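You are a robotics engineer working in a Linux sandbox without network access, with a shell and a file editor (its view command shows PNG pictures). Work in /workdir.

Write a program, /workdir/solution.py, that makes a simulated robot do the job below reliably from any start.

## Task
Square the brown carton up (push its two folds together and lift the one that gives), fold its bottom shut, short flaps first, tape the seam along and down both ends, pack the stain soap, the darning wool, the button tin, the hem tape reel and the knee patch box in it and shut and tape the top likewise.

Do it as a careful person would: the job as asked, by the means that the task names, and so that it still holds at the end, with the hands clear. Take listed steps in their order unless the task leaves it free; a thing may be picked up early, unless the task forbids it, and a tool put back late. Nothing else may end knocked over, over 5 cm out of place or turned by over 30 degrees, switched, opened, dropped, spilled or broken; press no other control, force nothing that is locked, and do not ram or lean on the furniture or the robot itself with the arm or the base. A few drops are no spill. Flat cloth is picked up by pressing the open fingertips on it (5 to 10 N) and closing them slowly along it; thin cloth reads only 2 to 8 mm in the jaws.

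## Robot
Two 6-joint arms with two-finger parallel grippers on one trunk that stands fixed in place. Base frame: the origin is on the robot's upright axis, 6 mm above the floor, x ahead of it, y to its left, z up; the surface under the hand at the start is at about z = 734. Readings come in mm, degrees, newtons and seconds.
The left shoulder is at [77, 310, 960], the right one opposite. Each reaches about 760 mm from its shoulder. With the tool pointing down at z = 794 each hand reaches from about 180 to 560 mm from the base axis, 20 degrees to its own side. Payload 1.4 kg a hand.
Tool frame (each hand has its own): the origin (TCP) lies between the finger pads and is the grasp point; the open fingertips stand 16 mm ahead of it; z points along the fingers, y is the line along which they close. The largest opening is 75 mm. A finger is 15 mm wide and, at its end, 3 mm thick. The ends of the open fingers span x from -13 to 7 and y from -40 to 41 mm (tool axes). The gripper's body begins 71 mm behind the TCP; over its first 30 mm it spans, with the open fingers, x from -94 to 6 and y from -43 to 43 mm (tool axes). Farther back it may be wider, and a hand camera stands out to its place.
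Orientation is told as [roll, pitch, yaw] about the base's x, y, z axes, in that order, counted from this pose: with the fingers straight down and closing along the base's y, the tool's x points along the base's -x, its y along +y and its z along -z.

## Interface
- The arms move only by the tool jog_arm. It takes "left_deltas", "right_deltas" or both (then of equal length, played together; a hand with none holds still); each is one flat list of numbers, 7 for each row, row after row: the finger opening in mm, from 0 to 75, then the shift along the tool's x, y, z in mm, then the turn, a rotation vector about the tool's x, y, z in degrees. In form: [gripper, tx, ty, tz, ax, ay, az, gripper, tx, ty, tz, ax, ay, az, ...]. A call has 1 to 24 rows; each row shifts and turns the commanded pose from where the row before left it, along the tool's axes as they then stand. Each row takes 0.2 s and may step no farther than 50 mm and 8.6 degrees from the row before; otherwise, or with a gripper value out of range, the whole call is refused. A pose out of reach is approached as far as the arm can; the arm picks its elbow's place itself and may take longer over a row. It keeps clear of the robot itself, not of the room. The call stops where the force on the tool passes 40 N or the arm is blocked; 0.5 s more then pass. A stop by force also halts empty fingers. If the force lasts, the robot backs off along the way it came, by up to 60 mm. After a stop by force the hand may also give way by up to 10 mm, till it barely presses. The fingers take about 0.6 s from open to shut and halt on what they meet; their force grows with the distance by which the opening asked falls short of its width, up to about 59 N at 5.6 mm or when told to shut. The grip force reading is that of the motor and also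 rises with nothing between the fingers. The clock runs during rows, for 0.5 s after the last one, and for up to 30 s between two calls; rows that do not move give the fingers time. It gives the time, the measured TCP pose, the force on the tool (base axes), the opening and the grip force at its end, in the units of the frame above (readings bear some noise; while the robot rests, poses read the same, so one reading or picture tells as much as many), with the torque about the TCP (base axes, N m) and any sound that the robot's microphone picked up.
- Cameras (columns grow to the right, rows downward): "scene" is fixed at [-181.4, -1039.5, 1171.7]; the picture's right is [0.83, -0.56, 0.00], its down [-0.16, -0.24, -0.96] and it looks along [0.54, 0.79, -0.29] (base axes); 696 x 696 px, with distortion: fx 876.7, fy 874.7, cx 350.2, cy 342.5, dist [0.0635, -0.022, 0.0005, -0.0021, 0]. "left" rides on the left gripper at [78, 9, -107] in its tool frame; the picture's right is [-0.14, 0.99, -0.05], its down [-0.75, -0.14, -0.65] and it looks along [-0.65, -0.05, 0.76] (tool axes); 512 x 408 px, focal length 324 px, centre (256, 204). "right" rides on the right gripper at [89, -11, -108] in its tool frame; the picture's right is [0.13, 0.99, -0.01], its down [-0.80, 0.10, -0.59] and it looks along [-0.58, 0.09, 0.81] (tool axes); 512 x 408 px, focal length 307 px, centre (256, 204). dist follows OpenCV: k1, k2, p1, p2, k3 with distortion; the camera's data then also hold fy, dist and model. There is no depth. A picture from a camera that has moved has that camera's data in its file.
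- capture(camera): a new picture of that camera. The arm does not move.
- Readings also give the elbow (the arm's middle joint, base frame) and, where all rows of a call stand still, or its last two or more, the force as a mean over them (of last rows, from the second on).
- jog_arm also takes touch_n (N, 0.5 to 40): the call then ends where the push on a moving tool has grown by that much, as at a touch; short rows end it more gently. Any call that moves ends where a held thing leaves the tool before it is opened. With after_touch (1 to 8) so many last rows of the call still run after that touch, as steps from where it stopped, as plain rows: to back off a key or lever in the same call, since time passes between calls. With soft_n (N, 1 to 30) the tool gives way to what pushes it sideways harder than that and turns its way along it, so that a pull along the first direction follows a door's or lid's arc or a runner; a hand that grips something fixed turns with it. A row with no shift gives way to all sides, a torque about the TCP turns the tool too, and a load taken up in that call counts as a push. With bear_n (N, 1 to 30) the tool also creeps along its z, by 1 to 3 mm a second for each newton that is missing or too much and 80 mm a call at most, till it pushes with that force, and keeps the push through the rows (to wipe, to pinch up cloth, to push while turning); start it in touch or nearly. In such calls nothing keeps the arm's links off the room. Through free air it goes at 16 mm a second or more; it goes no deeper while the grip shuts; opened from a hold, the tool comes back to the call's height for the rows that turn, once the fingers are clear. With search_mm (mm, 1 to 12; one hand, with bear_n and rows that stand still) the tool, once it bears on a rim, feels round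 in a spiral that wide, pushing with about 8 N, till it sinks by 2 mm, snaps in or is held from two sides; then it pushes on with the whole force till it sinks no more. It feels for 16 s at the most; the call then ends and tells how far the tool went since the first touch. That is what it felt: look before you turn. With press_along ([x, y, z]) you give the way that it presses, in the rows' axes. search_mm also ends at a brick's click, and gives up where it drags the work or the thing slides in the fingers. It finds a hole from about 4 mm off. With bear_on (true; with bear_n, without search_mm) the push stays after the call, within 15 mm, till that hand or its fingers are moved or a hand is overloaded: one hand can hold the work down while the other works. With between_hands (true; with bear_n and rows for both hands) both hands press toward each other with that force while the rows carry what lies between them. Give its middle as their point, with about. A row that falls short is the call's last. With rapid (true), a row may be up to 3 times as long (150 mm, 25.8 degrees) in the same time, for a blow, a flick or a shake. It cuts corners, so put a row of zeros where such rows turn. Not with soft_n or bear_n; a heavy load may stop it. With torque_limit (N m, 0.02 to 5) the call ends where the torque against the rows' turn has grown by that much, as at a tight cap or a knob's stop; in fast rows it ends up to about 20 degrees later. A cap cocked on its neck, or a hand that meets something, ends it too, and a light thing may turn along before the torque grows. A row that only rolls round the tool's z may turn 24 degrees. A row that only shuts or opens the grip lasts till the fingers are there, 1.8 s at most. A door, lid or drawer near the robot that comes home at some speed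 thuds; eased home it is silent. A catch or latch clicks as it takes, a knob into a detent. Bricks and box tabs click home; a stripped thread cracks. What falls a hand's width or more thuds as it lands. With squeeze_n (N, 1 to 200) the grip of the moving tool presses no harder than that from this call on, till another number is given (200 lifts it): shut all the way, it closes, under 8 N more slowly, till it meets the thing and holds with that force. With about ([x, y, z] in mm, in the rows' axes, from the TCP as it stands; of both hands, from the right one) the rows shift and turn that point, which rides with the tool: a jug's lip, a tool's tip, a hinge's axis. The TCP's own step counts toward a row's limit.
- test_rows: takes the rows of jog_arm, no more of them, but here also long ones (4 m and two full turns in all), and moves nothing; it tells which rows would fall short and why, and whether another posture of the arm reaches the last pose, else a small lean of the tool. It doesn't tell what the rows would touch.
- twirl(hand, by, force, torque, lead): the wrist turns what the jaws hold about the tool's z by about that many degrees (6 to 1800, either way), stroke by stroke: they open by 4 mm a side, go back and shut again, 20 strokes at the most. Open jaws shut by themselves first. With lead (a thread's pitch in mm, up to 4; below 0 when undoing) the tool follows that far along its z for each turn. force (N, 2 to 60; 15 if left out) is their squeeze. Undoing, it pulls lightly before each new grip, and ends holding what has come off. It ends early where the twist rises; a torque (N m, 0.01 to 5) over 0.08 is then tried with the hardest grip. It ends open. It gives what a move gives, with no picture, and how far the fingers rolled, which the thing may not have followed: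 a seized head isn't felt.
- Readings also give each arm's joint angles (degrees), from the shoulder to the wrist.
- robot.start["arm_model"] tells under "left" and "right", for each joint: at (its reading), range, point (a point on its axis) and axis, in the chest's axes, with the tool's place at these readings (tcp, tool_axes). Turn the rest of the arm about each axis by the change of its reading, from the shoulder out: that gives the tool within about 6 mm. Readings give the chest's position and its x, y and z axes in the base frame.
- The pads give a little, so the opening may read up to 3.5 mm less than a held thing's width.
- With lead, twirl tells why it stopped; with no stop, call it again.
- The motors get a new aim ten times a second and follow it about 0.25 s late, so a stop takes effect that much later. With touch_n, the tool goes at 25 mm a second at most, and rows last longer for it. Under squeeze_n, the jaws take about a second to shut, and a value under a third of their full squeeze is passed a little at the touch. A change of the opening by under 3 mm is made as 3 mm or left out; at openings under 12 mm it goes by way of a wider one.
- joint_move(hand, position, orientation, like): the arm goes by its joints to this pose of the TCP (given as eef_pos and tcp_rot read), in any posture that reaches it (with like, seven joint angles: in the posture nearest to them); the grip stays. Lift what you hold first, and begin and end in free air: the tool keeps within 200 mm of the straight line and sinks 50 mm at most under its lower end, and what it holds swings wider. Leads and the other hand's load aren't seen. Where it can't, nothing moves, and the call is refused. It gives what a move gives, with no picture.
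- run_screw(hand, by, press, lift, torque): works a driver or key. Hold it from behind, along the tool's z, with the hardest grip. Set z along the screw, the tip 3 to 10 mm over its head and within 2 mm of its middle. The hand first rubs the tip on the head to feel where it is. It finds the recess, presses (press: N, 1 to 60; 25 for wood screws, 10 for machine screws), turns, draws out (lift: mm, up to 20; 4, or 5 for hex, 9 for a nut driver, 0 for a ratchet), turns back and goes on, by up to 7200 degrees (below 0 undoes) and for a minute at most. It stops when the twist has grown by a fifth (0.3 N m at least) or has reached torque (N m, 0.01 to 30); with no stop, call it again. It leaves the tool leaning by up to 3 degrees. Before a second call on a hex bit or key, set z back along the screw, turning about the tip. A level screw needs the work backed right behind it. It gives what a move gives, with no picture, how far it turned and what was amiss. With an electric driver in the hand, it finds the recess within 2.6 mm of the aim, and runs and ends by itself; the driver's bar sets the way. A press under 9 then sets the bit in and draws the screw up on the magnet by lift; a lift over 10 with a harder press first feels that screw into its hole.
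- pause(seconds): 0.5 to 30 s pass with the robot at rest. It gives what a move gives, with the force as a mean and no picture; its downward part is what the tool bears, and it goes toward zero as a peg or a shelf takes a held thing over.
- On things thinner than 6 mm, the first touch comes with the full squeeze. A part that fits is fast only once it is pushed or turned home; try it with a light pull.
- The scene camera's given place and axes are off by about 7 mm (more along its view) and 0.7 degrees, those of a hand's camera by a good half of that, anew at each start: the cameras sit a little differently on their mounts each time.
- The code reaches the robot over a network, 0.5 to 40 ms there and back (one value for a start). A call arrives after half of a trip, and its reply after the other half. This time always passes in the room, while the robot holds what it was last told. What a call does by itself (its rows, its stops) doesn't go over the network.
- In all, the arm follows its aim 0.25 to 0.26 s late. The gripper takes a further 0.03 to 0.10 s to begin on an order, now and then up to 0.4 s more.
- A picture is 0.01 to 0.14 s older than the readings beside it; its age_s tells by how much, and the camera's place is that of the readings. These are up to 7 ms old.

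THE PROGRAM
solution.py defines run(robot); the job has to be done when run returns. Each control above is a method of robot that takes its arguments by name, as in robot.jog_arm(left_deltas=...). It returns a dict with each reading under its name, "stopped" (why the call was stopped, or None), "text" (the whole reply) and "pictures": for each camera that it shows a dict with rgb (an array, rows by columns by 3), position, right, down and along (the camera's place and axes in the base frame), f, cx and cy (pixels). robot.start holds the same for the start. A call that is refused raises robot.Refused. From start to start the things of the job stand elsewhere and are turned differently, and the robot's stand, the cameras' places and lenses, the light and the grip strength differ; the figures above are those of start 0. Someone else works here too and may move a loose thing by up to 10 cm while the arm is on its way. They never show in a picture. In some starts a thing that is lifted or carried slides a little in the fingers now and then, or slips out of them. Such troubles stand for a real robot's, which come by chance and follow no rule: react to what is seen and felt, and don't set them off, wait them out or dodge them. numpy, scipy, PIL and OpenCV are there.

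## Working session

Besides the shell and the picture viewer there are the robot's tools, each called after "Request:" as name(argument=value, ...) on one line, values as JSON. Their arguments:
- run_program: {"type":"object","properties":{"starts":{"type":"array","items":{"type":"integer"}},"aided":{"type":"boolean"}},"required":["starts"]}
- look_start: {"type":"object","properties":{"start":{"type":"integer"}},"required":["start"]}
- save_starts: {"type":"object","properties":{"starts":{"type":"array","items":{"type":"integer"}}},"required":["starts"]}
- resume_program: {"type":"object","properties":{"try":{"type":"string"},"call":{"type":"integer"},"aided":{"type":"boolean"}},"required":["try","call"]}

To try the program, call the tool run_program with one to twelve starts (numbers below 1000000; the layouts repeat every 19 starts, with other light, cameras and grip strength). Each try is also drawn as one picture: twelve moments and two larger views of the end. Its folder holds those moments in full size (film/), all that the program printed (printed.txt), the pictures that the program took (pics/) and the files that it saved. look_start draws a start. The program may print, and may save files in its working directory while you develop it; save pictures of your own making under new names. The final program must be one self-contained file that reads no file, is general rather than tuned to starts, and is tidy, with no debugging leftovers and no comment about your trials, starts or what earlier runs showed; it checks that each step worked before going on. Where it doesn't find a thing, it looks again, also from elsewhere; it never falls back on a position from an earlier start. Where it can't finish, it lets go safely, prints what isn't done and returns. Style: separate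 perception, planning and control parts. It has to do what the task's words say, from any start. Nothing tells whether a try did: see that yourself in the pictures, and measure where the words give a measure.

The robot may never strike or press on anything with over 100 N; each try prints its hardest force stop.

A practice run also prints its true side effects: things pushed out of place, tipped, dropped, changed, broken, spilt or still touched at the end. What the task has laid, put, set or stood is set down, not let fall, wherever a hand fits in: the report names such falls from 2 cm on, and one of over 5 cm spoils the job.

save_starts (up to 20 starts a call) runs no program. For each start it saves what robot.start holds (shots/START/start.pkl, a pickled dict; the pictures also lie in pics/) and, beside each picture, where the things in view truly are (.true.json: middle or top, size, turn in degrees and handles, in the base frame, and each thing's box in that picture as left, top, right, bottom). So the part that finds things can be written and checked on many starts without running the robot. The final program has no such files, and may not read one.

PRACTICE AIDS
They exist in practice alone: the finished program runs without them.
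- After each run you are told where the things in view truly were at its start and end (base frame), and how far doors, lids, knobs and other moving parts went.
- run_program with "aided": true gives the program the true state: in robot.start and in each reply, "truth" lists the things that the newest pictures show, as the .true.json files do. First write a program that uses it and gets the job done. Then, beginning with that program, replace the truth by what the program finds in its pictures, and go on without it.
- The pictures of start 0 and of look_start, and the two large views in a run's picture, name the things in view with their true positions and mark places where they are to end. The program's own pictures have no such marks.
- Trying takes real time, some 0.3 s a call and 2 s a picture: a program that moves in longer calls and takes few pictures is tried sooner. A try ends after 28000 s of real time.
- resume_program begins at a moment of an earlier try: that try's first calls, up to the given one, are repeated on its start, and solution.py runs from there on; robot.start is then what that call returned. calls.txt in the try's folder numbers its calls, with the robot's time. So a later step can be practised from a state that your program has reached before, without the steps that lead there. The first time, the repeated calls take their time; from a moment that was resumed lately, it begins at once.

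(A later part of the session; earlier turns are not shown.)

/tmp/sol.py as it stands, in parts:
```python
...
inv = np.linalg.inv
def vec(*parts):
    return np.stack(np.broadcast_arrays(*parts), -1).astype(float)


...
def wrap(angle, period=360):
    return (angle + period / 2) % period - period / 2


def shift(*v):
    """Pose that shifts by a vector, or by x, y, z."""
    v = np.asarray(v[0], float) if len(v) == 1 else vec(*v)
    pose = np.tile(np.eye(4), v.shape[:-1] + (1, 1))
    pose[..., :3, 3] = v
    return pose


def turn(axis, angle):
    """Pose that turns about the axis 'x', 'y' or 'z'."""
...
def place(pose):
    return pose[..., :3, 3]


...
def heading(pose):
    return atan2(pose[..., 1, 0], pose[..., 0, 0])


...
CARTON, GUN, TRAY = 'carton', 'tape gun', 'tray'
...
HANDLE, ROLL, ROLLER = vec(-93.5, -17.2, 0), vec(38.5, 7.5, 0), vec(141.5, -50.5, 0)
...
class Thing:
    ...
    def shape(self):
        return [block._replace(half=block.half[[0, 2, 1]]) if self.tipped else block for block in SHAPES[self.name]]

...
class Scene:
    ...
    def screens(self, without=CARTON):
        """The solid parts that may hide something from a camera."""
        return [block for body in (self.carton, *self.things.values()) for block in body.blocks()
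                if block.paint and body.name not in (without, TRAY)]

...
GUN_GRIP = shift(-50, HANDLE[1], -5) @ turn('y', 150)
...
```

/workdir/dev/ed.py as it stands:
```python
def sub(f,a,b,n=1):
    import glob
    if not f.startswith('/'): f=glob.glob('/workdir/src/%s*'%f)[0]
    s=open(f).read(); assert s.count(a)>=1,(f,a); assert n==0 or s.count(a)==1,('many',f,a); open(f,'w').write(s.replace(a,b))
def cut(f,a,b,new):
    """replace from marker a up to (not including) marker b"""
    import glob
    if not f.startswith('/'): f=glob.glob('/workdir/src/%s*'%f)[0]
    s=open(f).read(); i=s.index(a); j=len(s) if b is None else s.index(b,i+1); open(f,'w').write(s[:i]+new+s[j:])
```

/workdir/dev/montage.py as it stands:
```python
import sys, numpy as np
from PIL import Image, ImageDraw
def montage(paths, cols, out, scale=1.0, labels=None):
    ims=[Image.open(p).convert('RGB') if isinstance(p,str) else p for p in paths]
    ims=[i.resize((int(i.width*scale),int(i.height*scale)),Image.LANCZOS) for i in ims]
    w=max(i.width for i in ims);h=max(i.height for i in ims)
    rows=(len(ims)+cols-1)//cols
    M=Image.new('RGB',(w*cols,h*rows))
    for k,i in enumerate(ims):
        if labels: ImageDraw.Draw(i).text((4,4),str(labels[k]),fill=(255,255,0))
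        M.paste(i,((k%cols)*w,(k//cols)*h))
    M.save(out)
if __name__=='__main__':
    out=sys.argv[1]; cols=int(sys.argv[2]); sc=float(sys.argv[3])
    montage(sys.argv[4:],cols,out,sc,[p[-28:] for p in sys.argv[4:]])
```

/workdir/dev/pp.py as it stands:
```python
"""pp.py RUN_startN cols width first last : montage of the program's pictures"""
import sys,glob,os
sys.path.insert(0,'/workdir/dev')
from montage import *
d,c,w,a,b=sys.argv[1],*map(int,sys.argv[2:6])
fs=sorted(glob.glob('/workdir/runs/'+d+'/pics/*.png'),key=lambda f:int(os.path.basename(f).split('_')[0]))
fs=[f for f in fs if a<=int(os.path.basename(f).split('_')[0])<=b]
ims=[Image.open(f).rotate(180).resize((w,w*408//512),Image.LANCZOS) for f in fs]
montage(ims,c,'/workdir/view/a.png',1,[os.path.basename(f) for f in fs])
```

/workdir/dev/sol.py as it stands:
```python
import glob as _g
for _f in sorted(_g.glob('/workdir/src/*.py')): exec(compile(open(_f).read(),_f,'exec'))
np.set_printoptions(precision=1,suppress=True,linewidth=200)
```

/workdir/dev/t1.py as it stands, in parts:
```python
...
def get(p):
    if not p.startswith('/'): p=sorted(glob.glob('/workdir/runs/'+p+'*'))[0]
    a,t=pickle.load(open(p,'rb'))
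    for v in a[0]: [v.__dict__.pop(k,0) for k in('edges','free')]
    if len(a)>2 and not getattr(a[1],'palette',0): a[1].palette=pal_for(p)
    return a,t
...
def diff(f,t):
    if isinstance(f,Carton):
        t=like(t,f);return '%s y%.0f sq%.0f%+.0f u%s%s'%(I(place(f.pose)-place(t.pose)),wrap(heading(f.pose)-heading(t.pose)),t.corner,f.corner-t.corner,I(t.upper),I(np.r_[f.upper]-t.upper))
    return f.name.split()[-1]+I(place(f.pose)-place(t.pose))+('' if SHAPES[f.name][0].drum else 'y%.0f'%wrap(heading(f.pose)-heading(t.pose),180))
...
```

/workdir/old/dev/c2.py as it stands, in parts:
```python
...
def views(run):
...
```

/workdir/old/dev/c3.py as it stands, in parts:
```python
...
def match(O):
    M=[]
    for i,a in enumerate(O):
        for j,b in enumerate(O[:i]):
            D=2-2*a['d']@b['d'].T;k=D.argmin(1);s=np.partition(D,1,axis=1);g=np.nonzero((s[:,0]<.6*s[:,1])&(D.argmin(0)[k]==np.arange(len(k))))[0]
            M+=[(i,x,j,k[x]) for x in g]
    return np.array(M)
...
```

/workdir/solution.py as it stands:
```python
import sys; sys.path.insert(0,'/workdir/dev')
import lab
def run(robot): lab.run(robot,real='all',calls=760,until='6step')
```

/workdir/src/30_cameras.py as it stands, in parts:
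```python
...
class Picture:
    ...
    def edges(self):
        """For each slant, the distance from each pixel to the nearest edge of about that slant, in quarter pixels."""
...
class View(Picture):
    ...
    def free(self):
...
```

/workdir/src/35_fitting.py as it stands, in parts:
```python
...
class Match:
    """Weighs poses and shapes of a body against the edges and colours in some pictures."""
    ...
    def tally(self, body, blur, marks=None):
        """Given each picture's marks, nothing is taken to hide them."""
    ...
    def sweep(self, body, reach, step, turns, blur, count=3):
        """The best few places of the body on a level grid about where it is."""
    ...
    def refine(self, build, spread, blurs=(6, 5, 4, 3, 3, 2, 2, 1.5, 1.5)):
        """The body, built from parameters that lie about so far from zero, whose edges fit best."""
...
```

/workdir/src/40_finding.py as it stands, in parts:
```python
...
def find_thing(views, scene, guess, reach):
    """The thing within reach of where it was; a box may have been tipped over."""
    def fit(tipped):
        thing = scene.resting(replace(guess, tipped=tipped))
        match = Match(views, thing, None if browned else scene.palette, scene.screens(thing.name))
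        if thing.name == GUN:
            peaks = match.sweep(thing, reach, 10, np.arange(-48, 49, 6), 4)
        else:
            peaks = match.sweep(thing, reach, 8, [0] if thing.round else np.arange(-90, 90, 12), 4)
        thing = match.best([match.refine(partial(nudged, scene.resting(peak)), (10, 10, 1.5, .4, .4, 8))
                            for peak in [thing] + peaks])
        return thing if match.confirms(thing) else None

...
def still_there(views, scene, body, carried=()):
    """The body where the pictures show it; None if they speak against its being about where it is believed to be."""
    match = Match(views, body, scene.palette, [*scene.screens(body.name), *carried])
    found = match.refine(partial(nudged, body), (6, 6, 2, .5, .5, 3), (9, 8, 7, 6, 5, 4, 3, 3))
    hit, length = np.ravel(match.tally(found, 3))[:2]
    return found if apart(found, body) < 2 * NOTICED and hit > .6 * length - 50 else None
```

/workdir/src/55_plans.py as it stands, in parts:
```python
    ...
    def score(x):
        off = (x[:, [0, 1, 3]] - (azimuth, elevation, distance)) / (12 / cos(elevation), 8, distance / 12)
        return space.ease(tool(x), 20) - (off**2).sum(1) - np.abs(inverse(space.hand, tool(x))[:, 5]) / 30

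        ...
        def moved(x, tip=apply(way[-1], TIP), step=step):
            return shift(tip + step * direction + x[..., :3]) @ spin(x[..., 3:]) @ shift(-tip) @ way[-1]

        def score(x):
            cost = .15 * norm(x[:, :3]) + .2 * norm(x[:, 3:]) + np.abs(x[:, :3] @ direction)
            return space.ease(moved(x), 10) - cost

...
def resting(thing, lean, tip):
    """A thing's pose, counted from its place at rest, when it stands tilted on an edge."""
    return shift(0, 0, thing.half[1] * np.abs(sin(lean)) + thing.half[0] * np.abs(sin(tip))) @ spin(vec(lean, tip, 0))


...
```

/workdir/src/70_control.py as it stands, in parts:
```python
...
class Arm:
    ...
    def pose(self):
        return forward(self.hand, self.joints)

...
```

View /workdir/view/a.png

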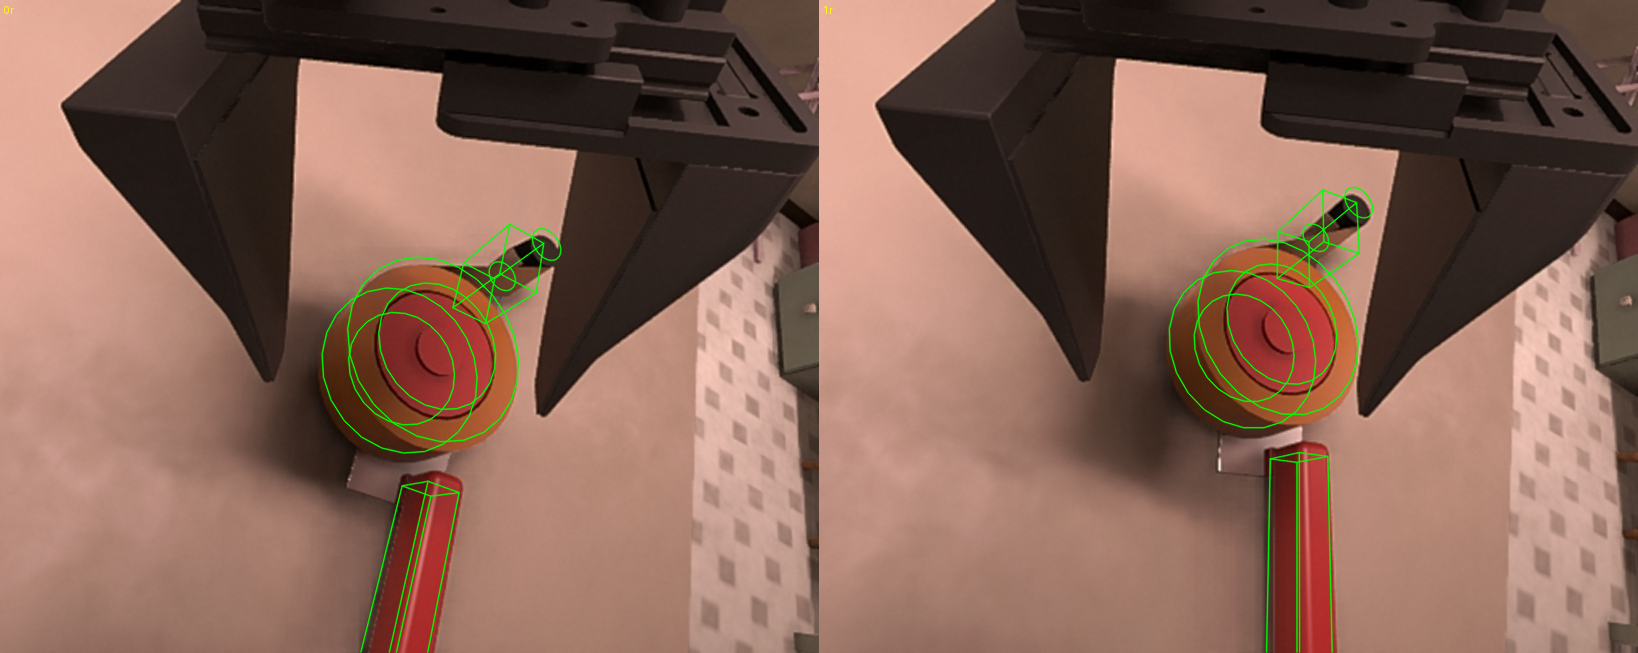

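```bash
cd /workdir && cat > /tmp/t.py <<'EOF'
from t1 import *
a,t=get('080_start132/d_0301');views,scene,guess,reach=a
print('guess',diff(guess,t))
thing=scene.resting(guess);match=Match(views,thing,scene.palette,scene.screens(thing.name))
peaks=match.sweep(thing,reach,10,np.arange(-48,49,6),4)
for p in [thing]+peaks:
    o=[]
    for blurs in ((6, 5, 4, 3, 3, 2, 2, 1.5, 1.5),(4,3,3,2,2,1.5,1.5),(3,3,2,2,1.5,1.5)):
        r=match.refine(partial(nudged,scene.resting(p)),(10,10,1.5,.4,.4,8),blurs);o.append('%s %.0f'%(diff(r,t),match.score(r)[0]))
    print(diff(p,t),'->',o)
EOF
dev/py /tmp/t.py; ls runs/*/d_*_find_thing.pkl | wc -l
```

```text
guess gun[-4 4 -3]y-3
gun[-4 4 -2]y-3 -> ['gun[-4 4 -2]y-6 919', 'gun[-4 4 -2]y-6 919', 'gun[-4 4 -2]y-6 917']
gun[-4 4 -2]y-3 -> ['gun[-4 4 -2]y-6 919', 'gun[-4 4 -2]y-6 919', 'gun[-4 4 -2]y-6 917']
gun[-4 -16 -2]y21 -> ['gun[-3 -11 -2]y16 746', 'gun[-2 -12 -2]y17 730', 'gun[-2 -13 -2]y18 662']
gun[6 -26 -2]y39 -> ['gun[4 -23 -2]y37 521', 'gun[5 -25 -2]y39 479', 'gun[5 -25 -2]y40 487']
761
```

```bash
cd /workdir && cat > /tmp/e.py <<'EOF'
from ed import *
sub('40', """            peaks = match.sweep(thing, reach, 10, np.arange(-48, 49, 6), 4)
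""", """            peaks = match.sweep(thing, reach, 10, np.arange(-48, 49, 6), 4)
            peaks += map(thing.moved, peaks[0].pose @ shift(ROLL) @ turn('z', vec(-7, -3, 3, 7)) @ shift(-ROLL))
""")
EOF
dev/py /tmp/e.py; cat > /tmp/t.py <<'EOF'
from t1 import *
o=[]
for p in sorted(glob.glob('/workdir/runs/07[5-9]*/d_*_find_thing.pkl')+glob.glob('/workdir/runs/08*/d_*_find_thing.pkl')):
    a,t=get(p)
    if a[2].name!=GUN or t is None: continue
    r=find_thing(*a)
    n=int(p.split('/d_')[1][:4]);f=[g for k in (2,3,4) for g in glob.glob(p.split('/d_')[0]+'/d_%04d_still_there.pkl'%(n+k))]
    e=lambda r:'none' if r is None else '%.0f/%.0f'%(place(inv(t.pose)@r.pose@GUN_GRIP)[1]-HANDLE[1],wrap(heading(r.pose)-heading(t.pose)))
    s=''
    if f:
        b,_=get(f[0])
        if b[2].name==GUN and r: s=e(still_there(b[0],b[1],r))
    o.append('%s:%s>%s'%(p.split('/')[3][-3:],e(r),s))
print('  '.join(o))
EOF
dev/py /tmp/t.py
```

```text
t69:-4/2>-7/2  t69:-3/1>-8/2  t70:-0/1>-2/1  t70:-1/1>-2/1  t73:-5/1>-4/1  t73:-4/2>-4/2  t75:-6/2>-6/1  t79:-1/1>-2/1  t79:-2/1>-3/1  t79:-2/1>-2/1  t93:-4/1>-3/1  110:-5/1>-5/2  110:-4/1>-5/2  111:-3/1>-2/1  111:-2/1>-1/1  112:-2/1>0/1  112:-4/2>-0/2  113:-6/2>-4/2  113:-4/2>-5/2  114:-1/1>-2/2  114:1/1>-2/1  115:-4/2>-4/2  115:-4/1>-3/1  116:-1/1>-1/2  117:-2/1>-3/2  118:0/1>1/1  118:1/1>1/1  119:-0/2>-2/2  119:-1/1>-2/2  119:0/1>-1/2  120:-0/1>0/1  120:-0/1>-0/1  122:1/1>-1/1  122:0/1>-1/1  123:0/2>-1/2  124:-2/1>-0/1  124:-2/1>-2/1  125:-2/2>-0/2  126:-2/1>-4/2  127:-2/2>-2/1  129:-2/1>-1/2  132:9/-6>17/-11  132:-4/2>-2/2  133:-1/1>-1/2
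```

```bash
cd /workdir && cat > /tmp/t.py <<'EOF'
from t1 import *
a,t=get('080_start132/d_0301');views,scene,guess,reach=a
thing=scene.resting(guess);match=Match(views,thing,scene.palette,scene.screens(thing.name))
for ang in range(-6,12,2):
    p=thing.moved(thing.pose@shift(ROLL)@turn('z',ang)@shift(-ROLL))
    r=match.refine(partial(nudged,p),(10,10,1.5,.4,.4,8))
    print(diff(p,t),I(match.score(p)),I(match.tally(p,1.5)),'->',diff(r,t),I(match.score(r)))
v=views[0]
im=np.hstack([v.rgb*v.free[...,None],np.repeat(np.uint8(255*(v.edges.min(0)<2))[...,None],3,2)]) if v.edges.shape[1:]==v.rgb.shape[:2] else None
print(v.edges.shape,v.free.shape)
cv2.imwrite('view/a.png',cv2.resize(im[::-1,::-1,::-1],None,fx=1.5,fy=1.5))
EOF
dev/py /tmp/t.py; cat src/30_cameras.py | head -90
```

```text
gun[-3 8 -2]y-9 [549] [570 1131 7489 13445] -> gun[-4 4 -2]y-7 [903]
gun[-4 7 -2]y-7 [643] [611 1130 8538 13467] -> gun[-4 4 -2]y-6 [926]
gun[-4 6 -2]y-5 [773] [684 1129 9680 13391] -> gun[-4 4 -2]y-6 [923]
gun[-4 4 -2]y-3 [761] [642 1127 10277 13400] -> gun[-4 4 -2]y-6 [919]
gun[-4 3 -2]y-1 [735] [562 1110 11224 13318] -> gun[-4 4 -2]y-6 [924]
gun[-4 2 -2]y1 [820] [608 1109 12011 13316] -> gun[-4 -2 -2]y2 [1200]
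gun[-4 0 -2]y3 [1011] [753 1107 12925 13309] -> gun[-4 -2 -2]y2 [1200]
gun[-3 -1 -2]y5 [897] [659 1106 12514 13297] -> gun[-4 -2 -2]y2 [1201]
gun[-3 -3 -2]y7 [751] [575 1104 11251 13282] -> gun[-4 -2 -2]y2 [1201]
(12, 408, 512) (408, 512)
# ============================================================== perception: cameras

FINGER = np.array([(8, -1, 18), (-9, -1, 18), (8, 5, 18), (9, -2, -66), (-50, -2, -66), (9, 24, -60), (-50, 24, -60)])
RAIL = CORNERS * (52, 95, 10) + (-42, 0, -75)
SLANTS = 12


class Picture:
    """Has rgb, focal, centre, pose, and free: the pixels that show the room."""

    def project(self, points):
        """Columns and rows of points in the picture."""
        own = (points - place(self.pose)) @ self.pose[:3, :3]
        return self.centre + self.focal * own[..., :2] / np.maximum(own[..., 2:], 1)

    def rays(self, pixels):
        return unit(np.c_[(pixels - self.centre) / self.focal, np.ones(len(pixels))])

    def pixel(self, spots):
        """Indices of the pixels nearest to columns and rows."""
        return tuple(np.int16(np.clip(spot + .5, 0, size - 1)) for spot, size in zip(spots[::-1], self.free.shape))

    def colours(self, points):
        """The colours of points; not a number where the picture does not show them."""
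        pixel = self.pixel(np.moveaxis(self.project(points), -1, 0))
        return np.where(self.free[pixel][..., None], self.rgb[pixel], np.float32('nan'))

    def outline(self, points):
        return cv2.convexHull(np.int32(np.clip(self.project(points), -5000, 5000)))

    @cached_property
    def edges(self):
        """For each slant, the distance from each pixel to the nearest edge of about that slant, in quarter pixels."""
        smooth = cv2.GaussianBlur(np.log(self.rgb + np.float32(40)), (0, 0), 1)
        channels = cv2.transform(smooth, np.array([[1, 1, 1], [3, -3, 0], [1.2, 1.2, -2.4]]) / 3)
        dx, dy = cv2.Sobel(channels, -1, 1, 0), cv2.Sobel(channels, -1, 0, 1)
        xx, xy, yy = (np.einsum('ijk,ijk->ij', a, b) for a, b in ((dx, dx), (dx, dy), (dy, dy)))
        across = atan2(cv2.GaussianBlur(2 * xy, (0, 0), 1.5), cv2.GaussianBlur(xx - yy, (0, 0), 1.5)) / 2
        strength = 1000 * np.sqrt(xx + yy)
        grain = max(np.percentile(strength[self.free], 30), 15)
        strength -= cv2.morphologyEx(cv2.blur(strength, (3, 3)), cv2.MORPH_OPEN, np.ones((7, 7))).clip(0, strength)
        ridges = cv2.Canny(np.int16(strength * cos(across)), np.int16(strength * sin(across)), 3 * grain, 5 * grain,
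                           L2gradient=True)
        rows, columns = np.nonzero(ridges * self.free)
        distances = np.ones((SLANTS, *ridges.shape), np.uint8)
        for k, plain in enumerate(distances):
            like = np.abs(wrap(across[rows, columns] + 90 - 180 * k / SLANTS, 180)) < 15
            plain[rows[like], columns[like]] = 0
            plain[:] = np.minimum(cv2.distanceTransform(plain, cv2.DIST_L2, 3), 60) * 4
        return distances


@dataclass(eq=False)
class View(Picture):
    """A hand camera's picture, with the arm as it stood."""
    hand: str
    rgb: np.ndarray
    focal: float
    centre: np.ndarray
    joints: np.ndarray
    mount: np.ndarray
    opening: float
    pose: np.ndarray
    other_arm: tuple = ((), ())

    @cached_property
    def free(self):
        free = np.ones(self.rgb.shape[:2], np.uint8)
        finger = FINGER + Y * self.opening / 2
        for part in (RAIL, finger, finger * (1, -1, 1)):
            cv2.fillConvexPoly(free, self.outline(apply(self.pose @ inv(self.mount), part)), 0)
        for centre, radius in zip(*self.other_arm):
            depth = apply(inv(self.pose), centre)[2]
            if depth > 50:
                cv2.circle(free, np.int32(self.project(centre)), int(self.focal * radius / depth), 0, -1)
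        return cv2.erode(free, np.ones((9, 9)), borderValue=0) > 0

    def corrected(self, errors):
        mount, tool = remount(self.mount, errors), forward(self.hand, self.joints + errors[:6])
        return replace(self, mount=mount, pose=shift(shoulder_error(errors)) @ tool @ mount)


class Overhead(Picture):
    """What lies at one height, as if seen from far above: the middle colour of all the views of each spot."""

    def __init__(self, views, height):
        self.focal, self.centre = 10000, vec(289.5, 149.5)
        self.pose = frame(vec(480, -170, height + 20000), -Z, -Y)
        rows, columns = np.mgrid[:300, :580]
        spots = apply(self.pose, 2 * vec(columns - self.centre[0], rows - self.centre[1], self.focal))
```

View /workdir/view/a.png

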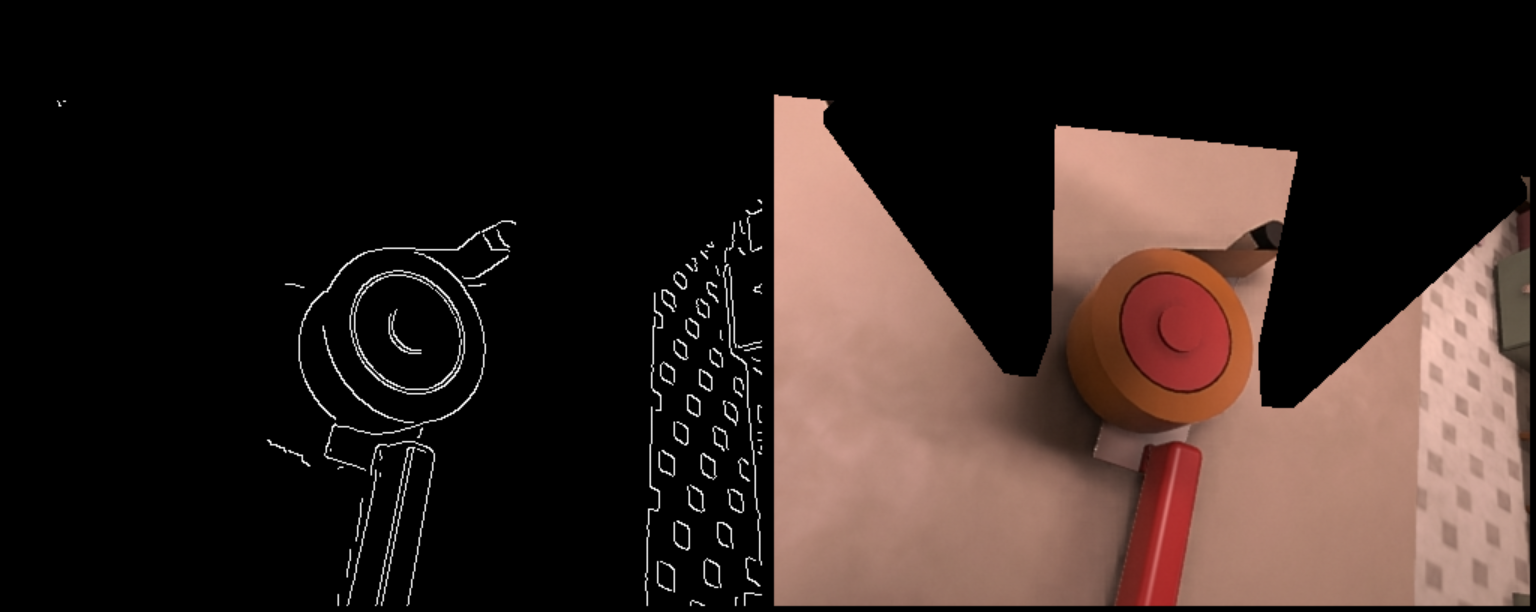

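```bash
cd /workdir && grep -n -A22 "^def find_thing" src/40_finding.py; dev/py dev/t1.py 080_start132/d_0301; cat dev/sol.py
```

```text
107:def find_thing(views, scene, guess, reach):
108-    """The thing within reach of where it was; a box may have been tipped over."""
109-    def fit(tipped):
110-        thing = scene.resting(replace(guess, tipped=tipped))
111-        match = Match(views, thing, None if browned else scene.palette, scene.screens(thing.name))
112-        if thing.name == GUN:
113-            peaks = match.sweep(thing, reach, 10, np.arange(-48, 49, 6), 4)
114-            peaks += map(thing.moved, peaks[0].pose @ shift(ROLL) @ turn('z', vec(-7, -3, 3, 7)) @ shift(-ROLL))
115-        else:
116-            peaks = match.sweep(thing, reach, 8, [0] if thing.round else np.arange(-90, 90, 12), 4)
117-        thing = match.best([match.refine(partial(nudged, scene.resting(peak)), (10, 10, 1.5, .4, .4, 8))
118-                            for peak in [thing] + peaks])
119-        return thing if match.confirms(thing) else None
120-
121-    browned = guess.shape[0].paint == 'white' and scene.holds(guess)        # by the glow of the walls
122-    may_tip = guess.name in GOODS and not guess.round and len(views) > 1
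123-    return fit(guess.tipped) or (fit(not guess.tipped) if may_tip else None)
124-
125-
126-def find_held(views, guess):
127-    """Between the fingers, a thing can only slide and turn in the plane of the pads."""
128-    def slid(x):
129-        return guess.moved(guess.pose @ shift(guess.handle + x[..., :3]) @ turn('y', x[..., 3]) @ shift(-guess.handle))
080:132/301 0.3s gun[-4 -2 -2]y2 84%/1099 c99
import glob as _g
for _f in sorted(_g.glob('/workdir/src/*.py')): exec(compile(open(_f).read(),_f,'exec'))
np.set_printoptions(precision=1,suppress=True,linewidth=200)
```

```bash
cd /workdir && cat > dev/guns.py <<'EOF'
from t1 import *
o=[]
for p in sorted(sum((glob.glob('/workdir/runs/%s*/d_*_find_thing.pkl'%x) for x in sys.argv[1:]),[])):
    a,t=get(p)
    if a[2].name!=GUN or t is None: continue
    r=sol.find_thing(*a)
    n=int(p.split('/d_')[1][:4]);f=[g for k in (2,3,4) for g in glob.glob(p.split('/d_')[0]+'/d_%04d_still_there.pkl'%(n+k))]
    e=lambda r:'none' if r is None else '%.0f/%.0f'%(place(inv(t.pose)@r.pose@GUN_GRIP)[1]-HANDLE[1],wrap(heading(r.pose)-heading(t.pose)))
    s=''
    if f:
        b,_=get(f[0])
        if b[2].name==GUN and r: s=e(still_there(b[0],b[1],r))
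    o.append('%s/%d:%s>%s'%(p.split('/')[3][-3:],n,e(r),s))
print('  '.join(o))
EOF
dev/py dev/guns.py 080; dev/py dev/t1.py 080_start132/d_0301 080_start132/d_0301
```

```text
126/328:-2/1>-4/2  127/290:-2/2>-2/1  129/308:-2/1>-2/2  132/301:-4/2>-2/1  132/326:-4/2>-2/2  133/294:-1/1>-1/2
080:132/301 0.3s gun[-4 -2 -2]y2 84%/1099 c99
080:132/301 0.3s gun[-4 -2 -2]y2 84%/1099 c99
```

```bash
cd /workdir && ls /tmp/*.py; cat dev/py; cat /tmp/e.py | head -5
```

```text
/tmp/a.py
/tmp/b.py
/tmp/c.py
/tmp/e.py
/tmp/e1.py
/tmp/e2.py
/tmp/f.py
/tmp/g.py
/tmp/h.py
/tmp/i.py
/tmp/j.py
/tmp/m.py
/tmp/sol.py
/tmp/t.py
#!/bin/bash
OMP_NUM_THREADS=1 OPENBLAS_NUM_THREADS=1 PYTHONPATH=$PYTHONPATH:/workdir/dev exec python3 "$@"
from ed import *
sub('40', """            peaks = match.sweep(thing, reach, 10, np.arange(-48, 49, 6), 4)
""", """            peaks = match.sweep(thing, reach, 10, np.arange(-48, 49, 6), 4)
            peaks += map(thing.moved, peaks[0].pose @ shift(ROLL) @ turn('z', vec(-7, -3, 3, 7)) @ shift(-ROLL))
""")
```

```bash
cd /workdir && rm /tmp/sol.py; rm -rf /tmp/__pycache__; dev/use "real='all'"; cat solution.py; df -h /workdir | tail -1
```

```text
import sys; sys.path.insert(0,'/workdir/dev')
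import lab
def run(robot): lab.run(robot,real='all')
/dev/vda        252G   12G   70G  14% /
```

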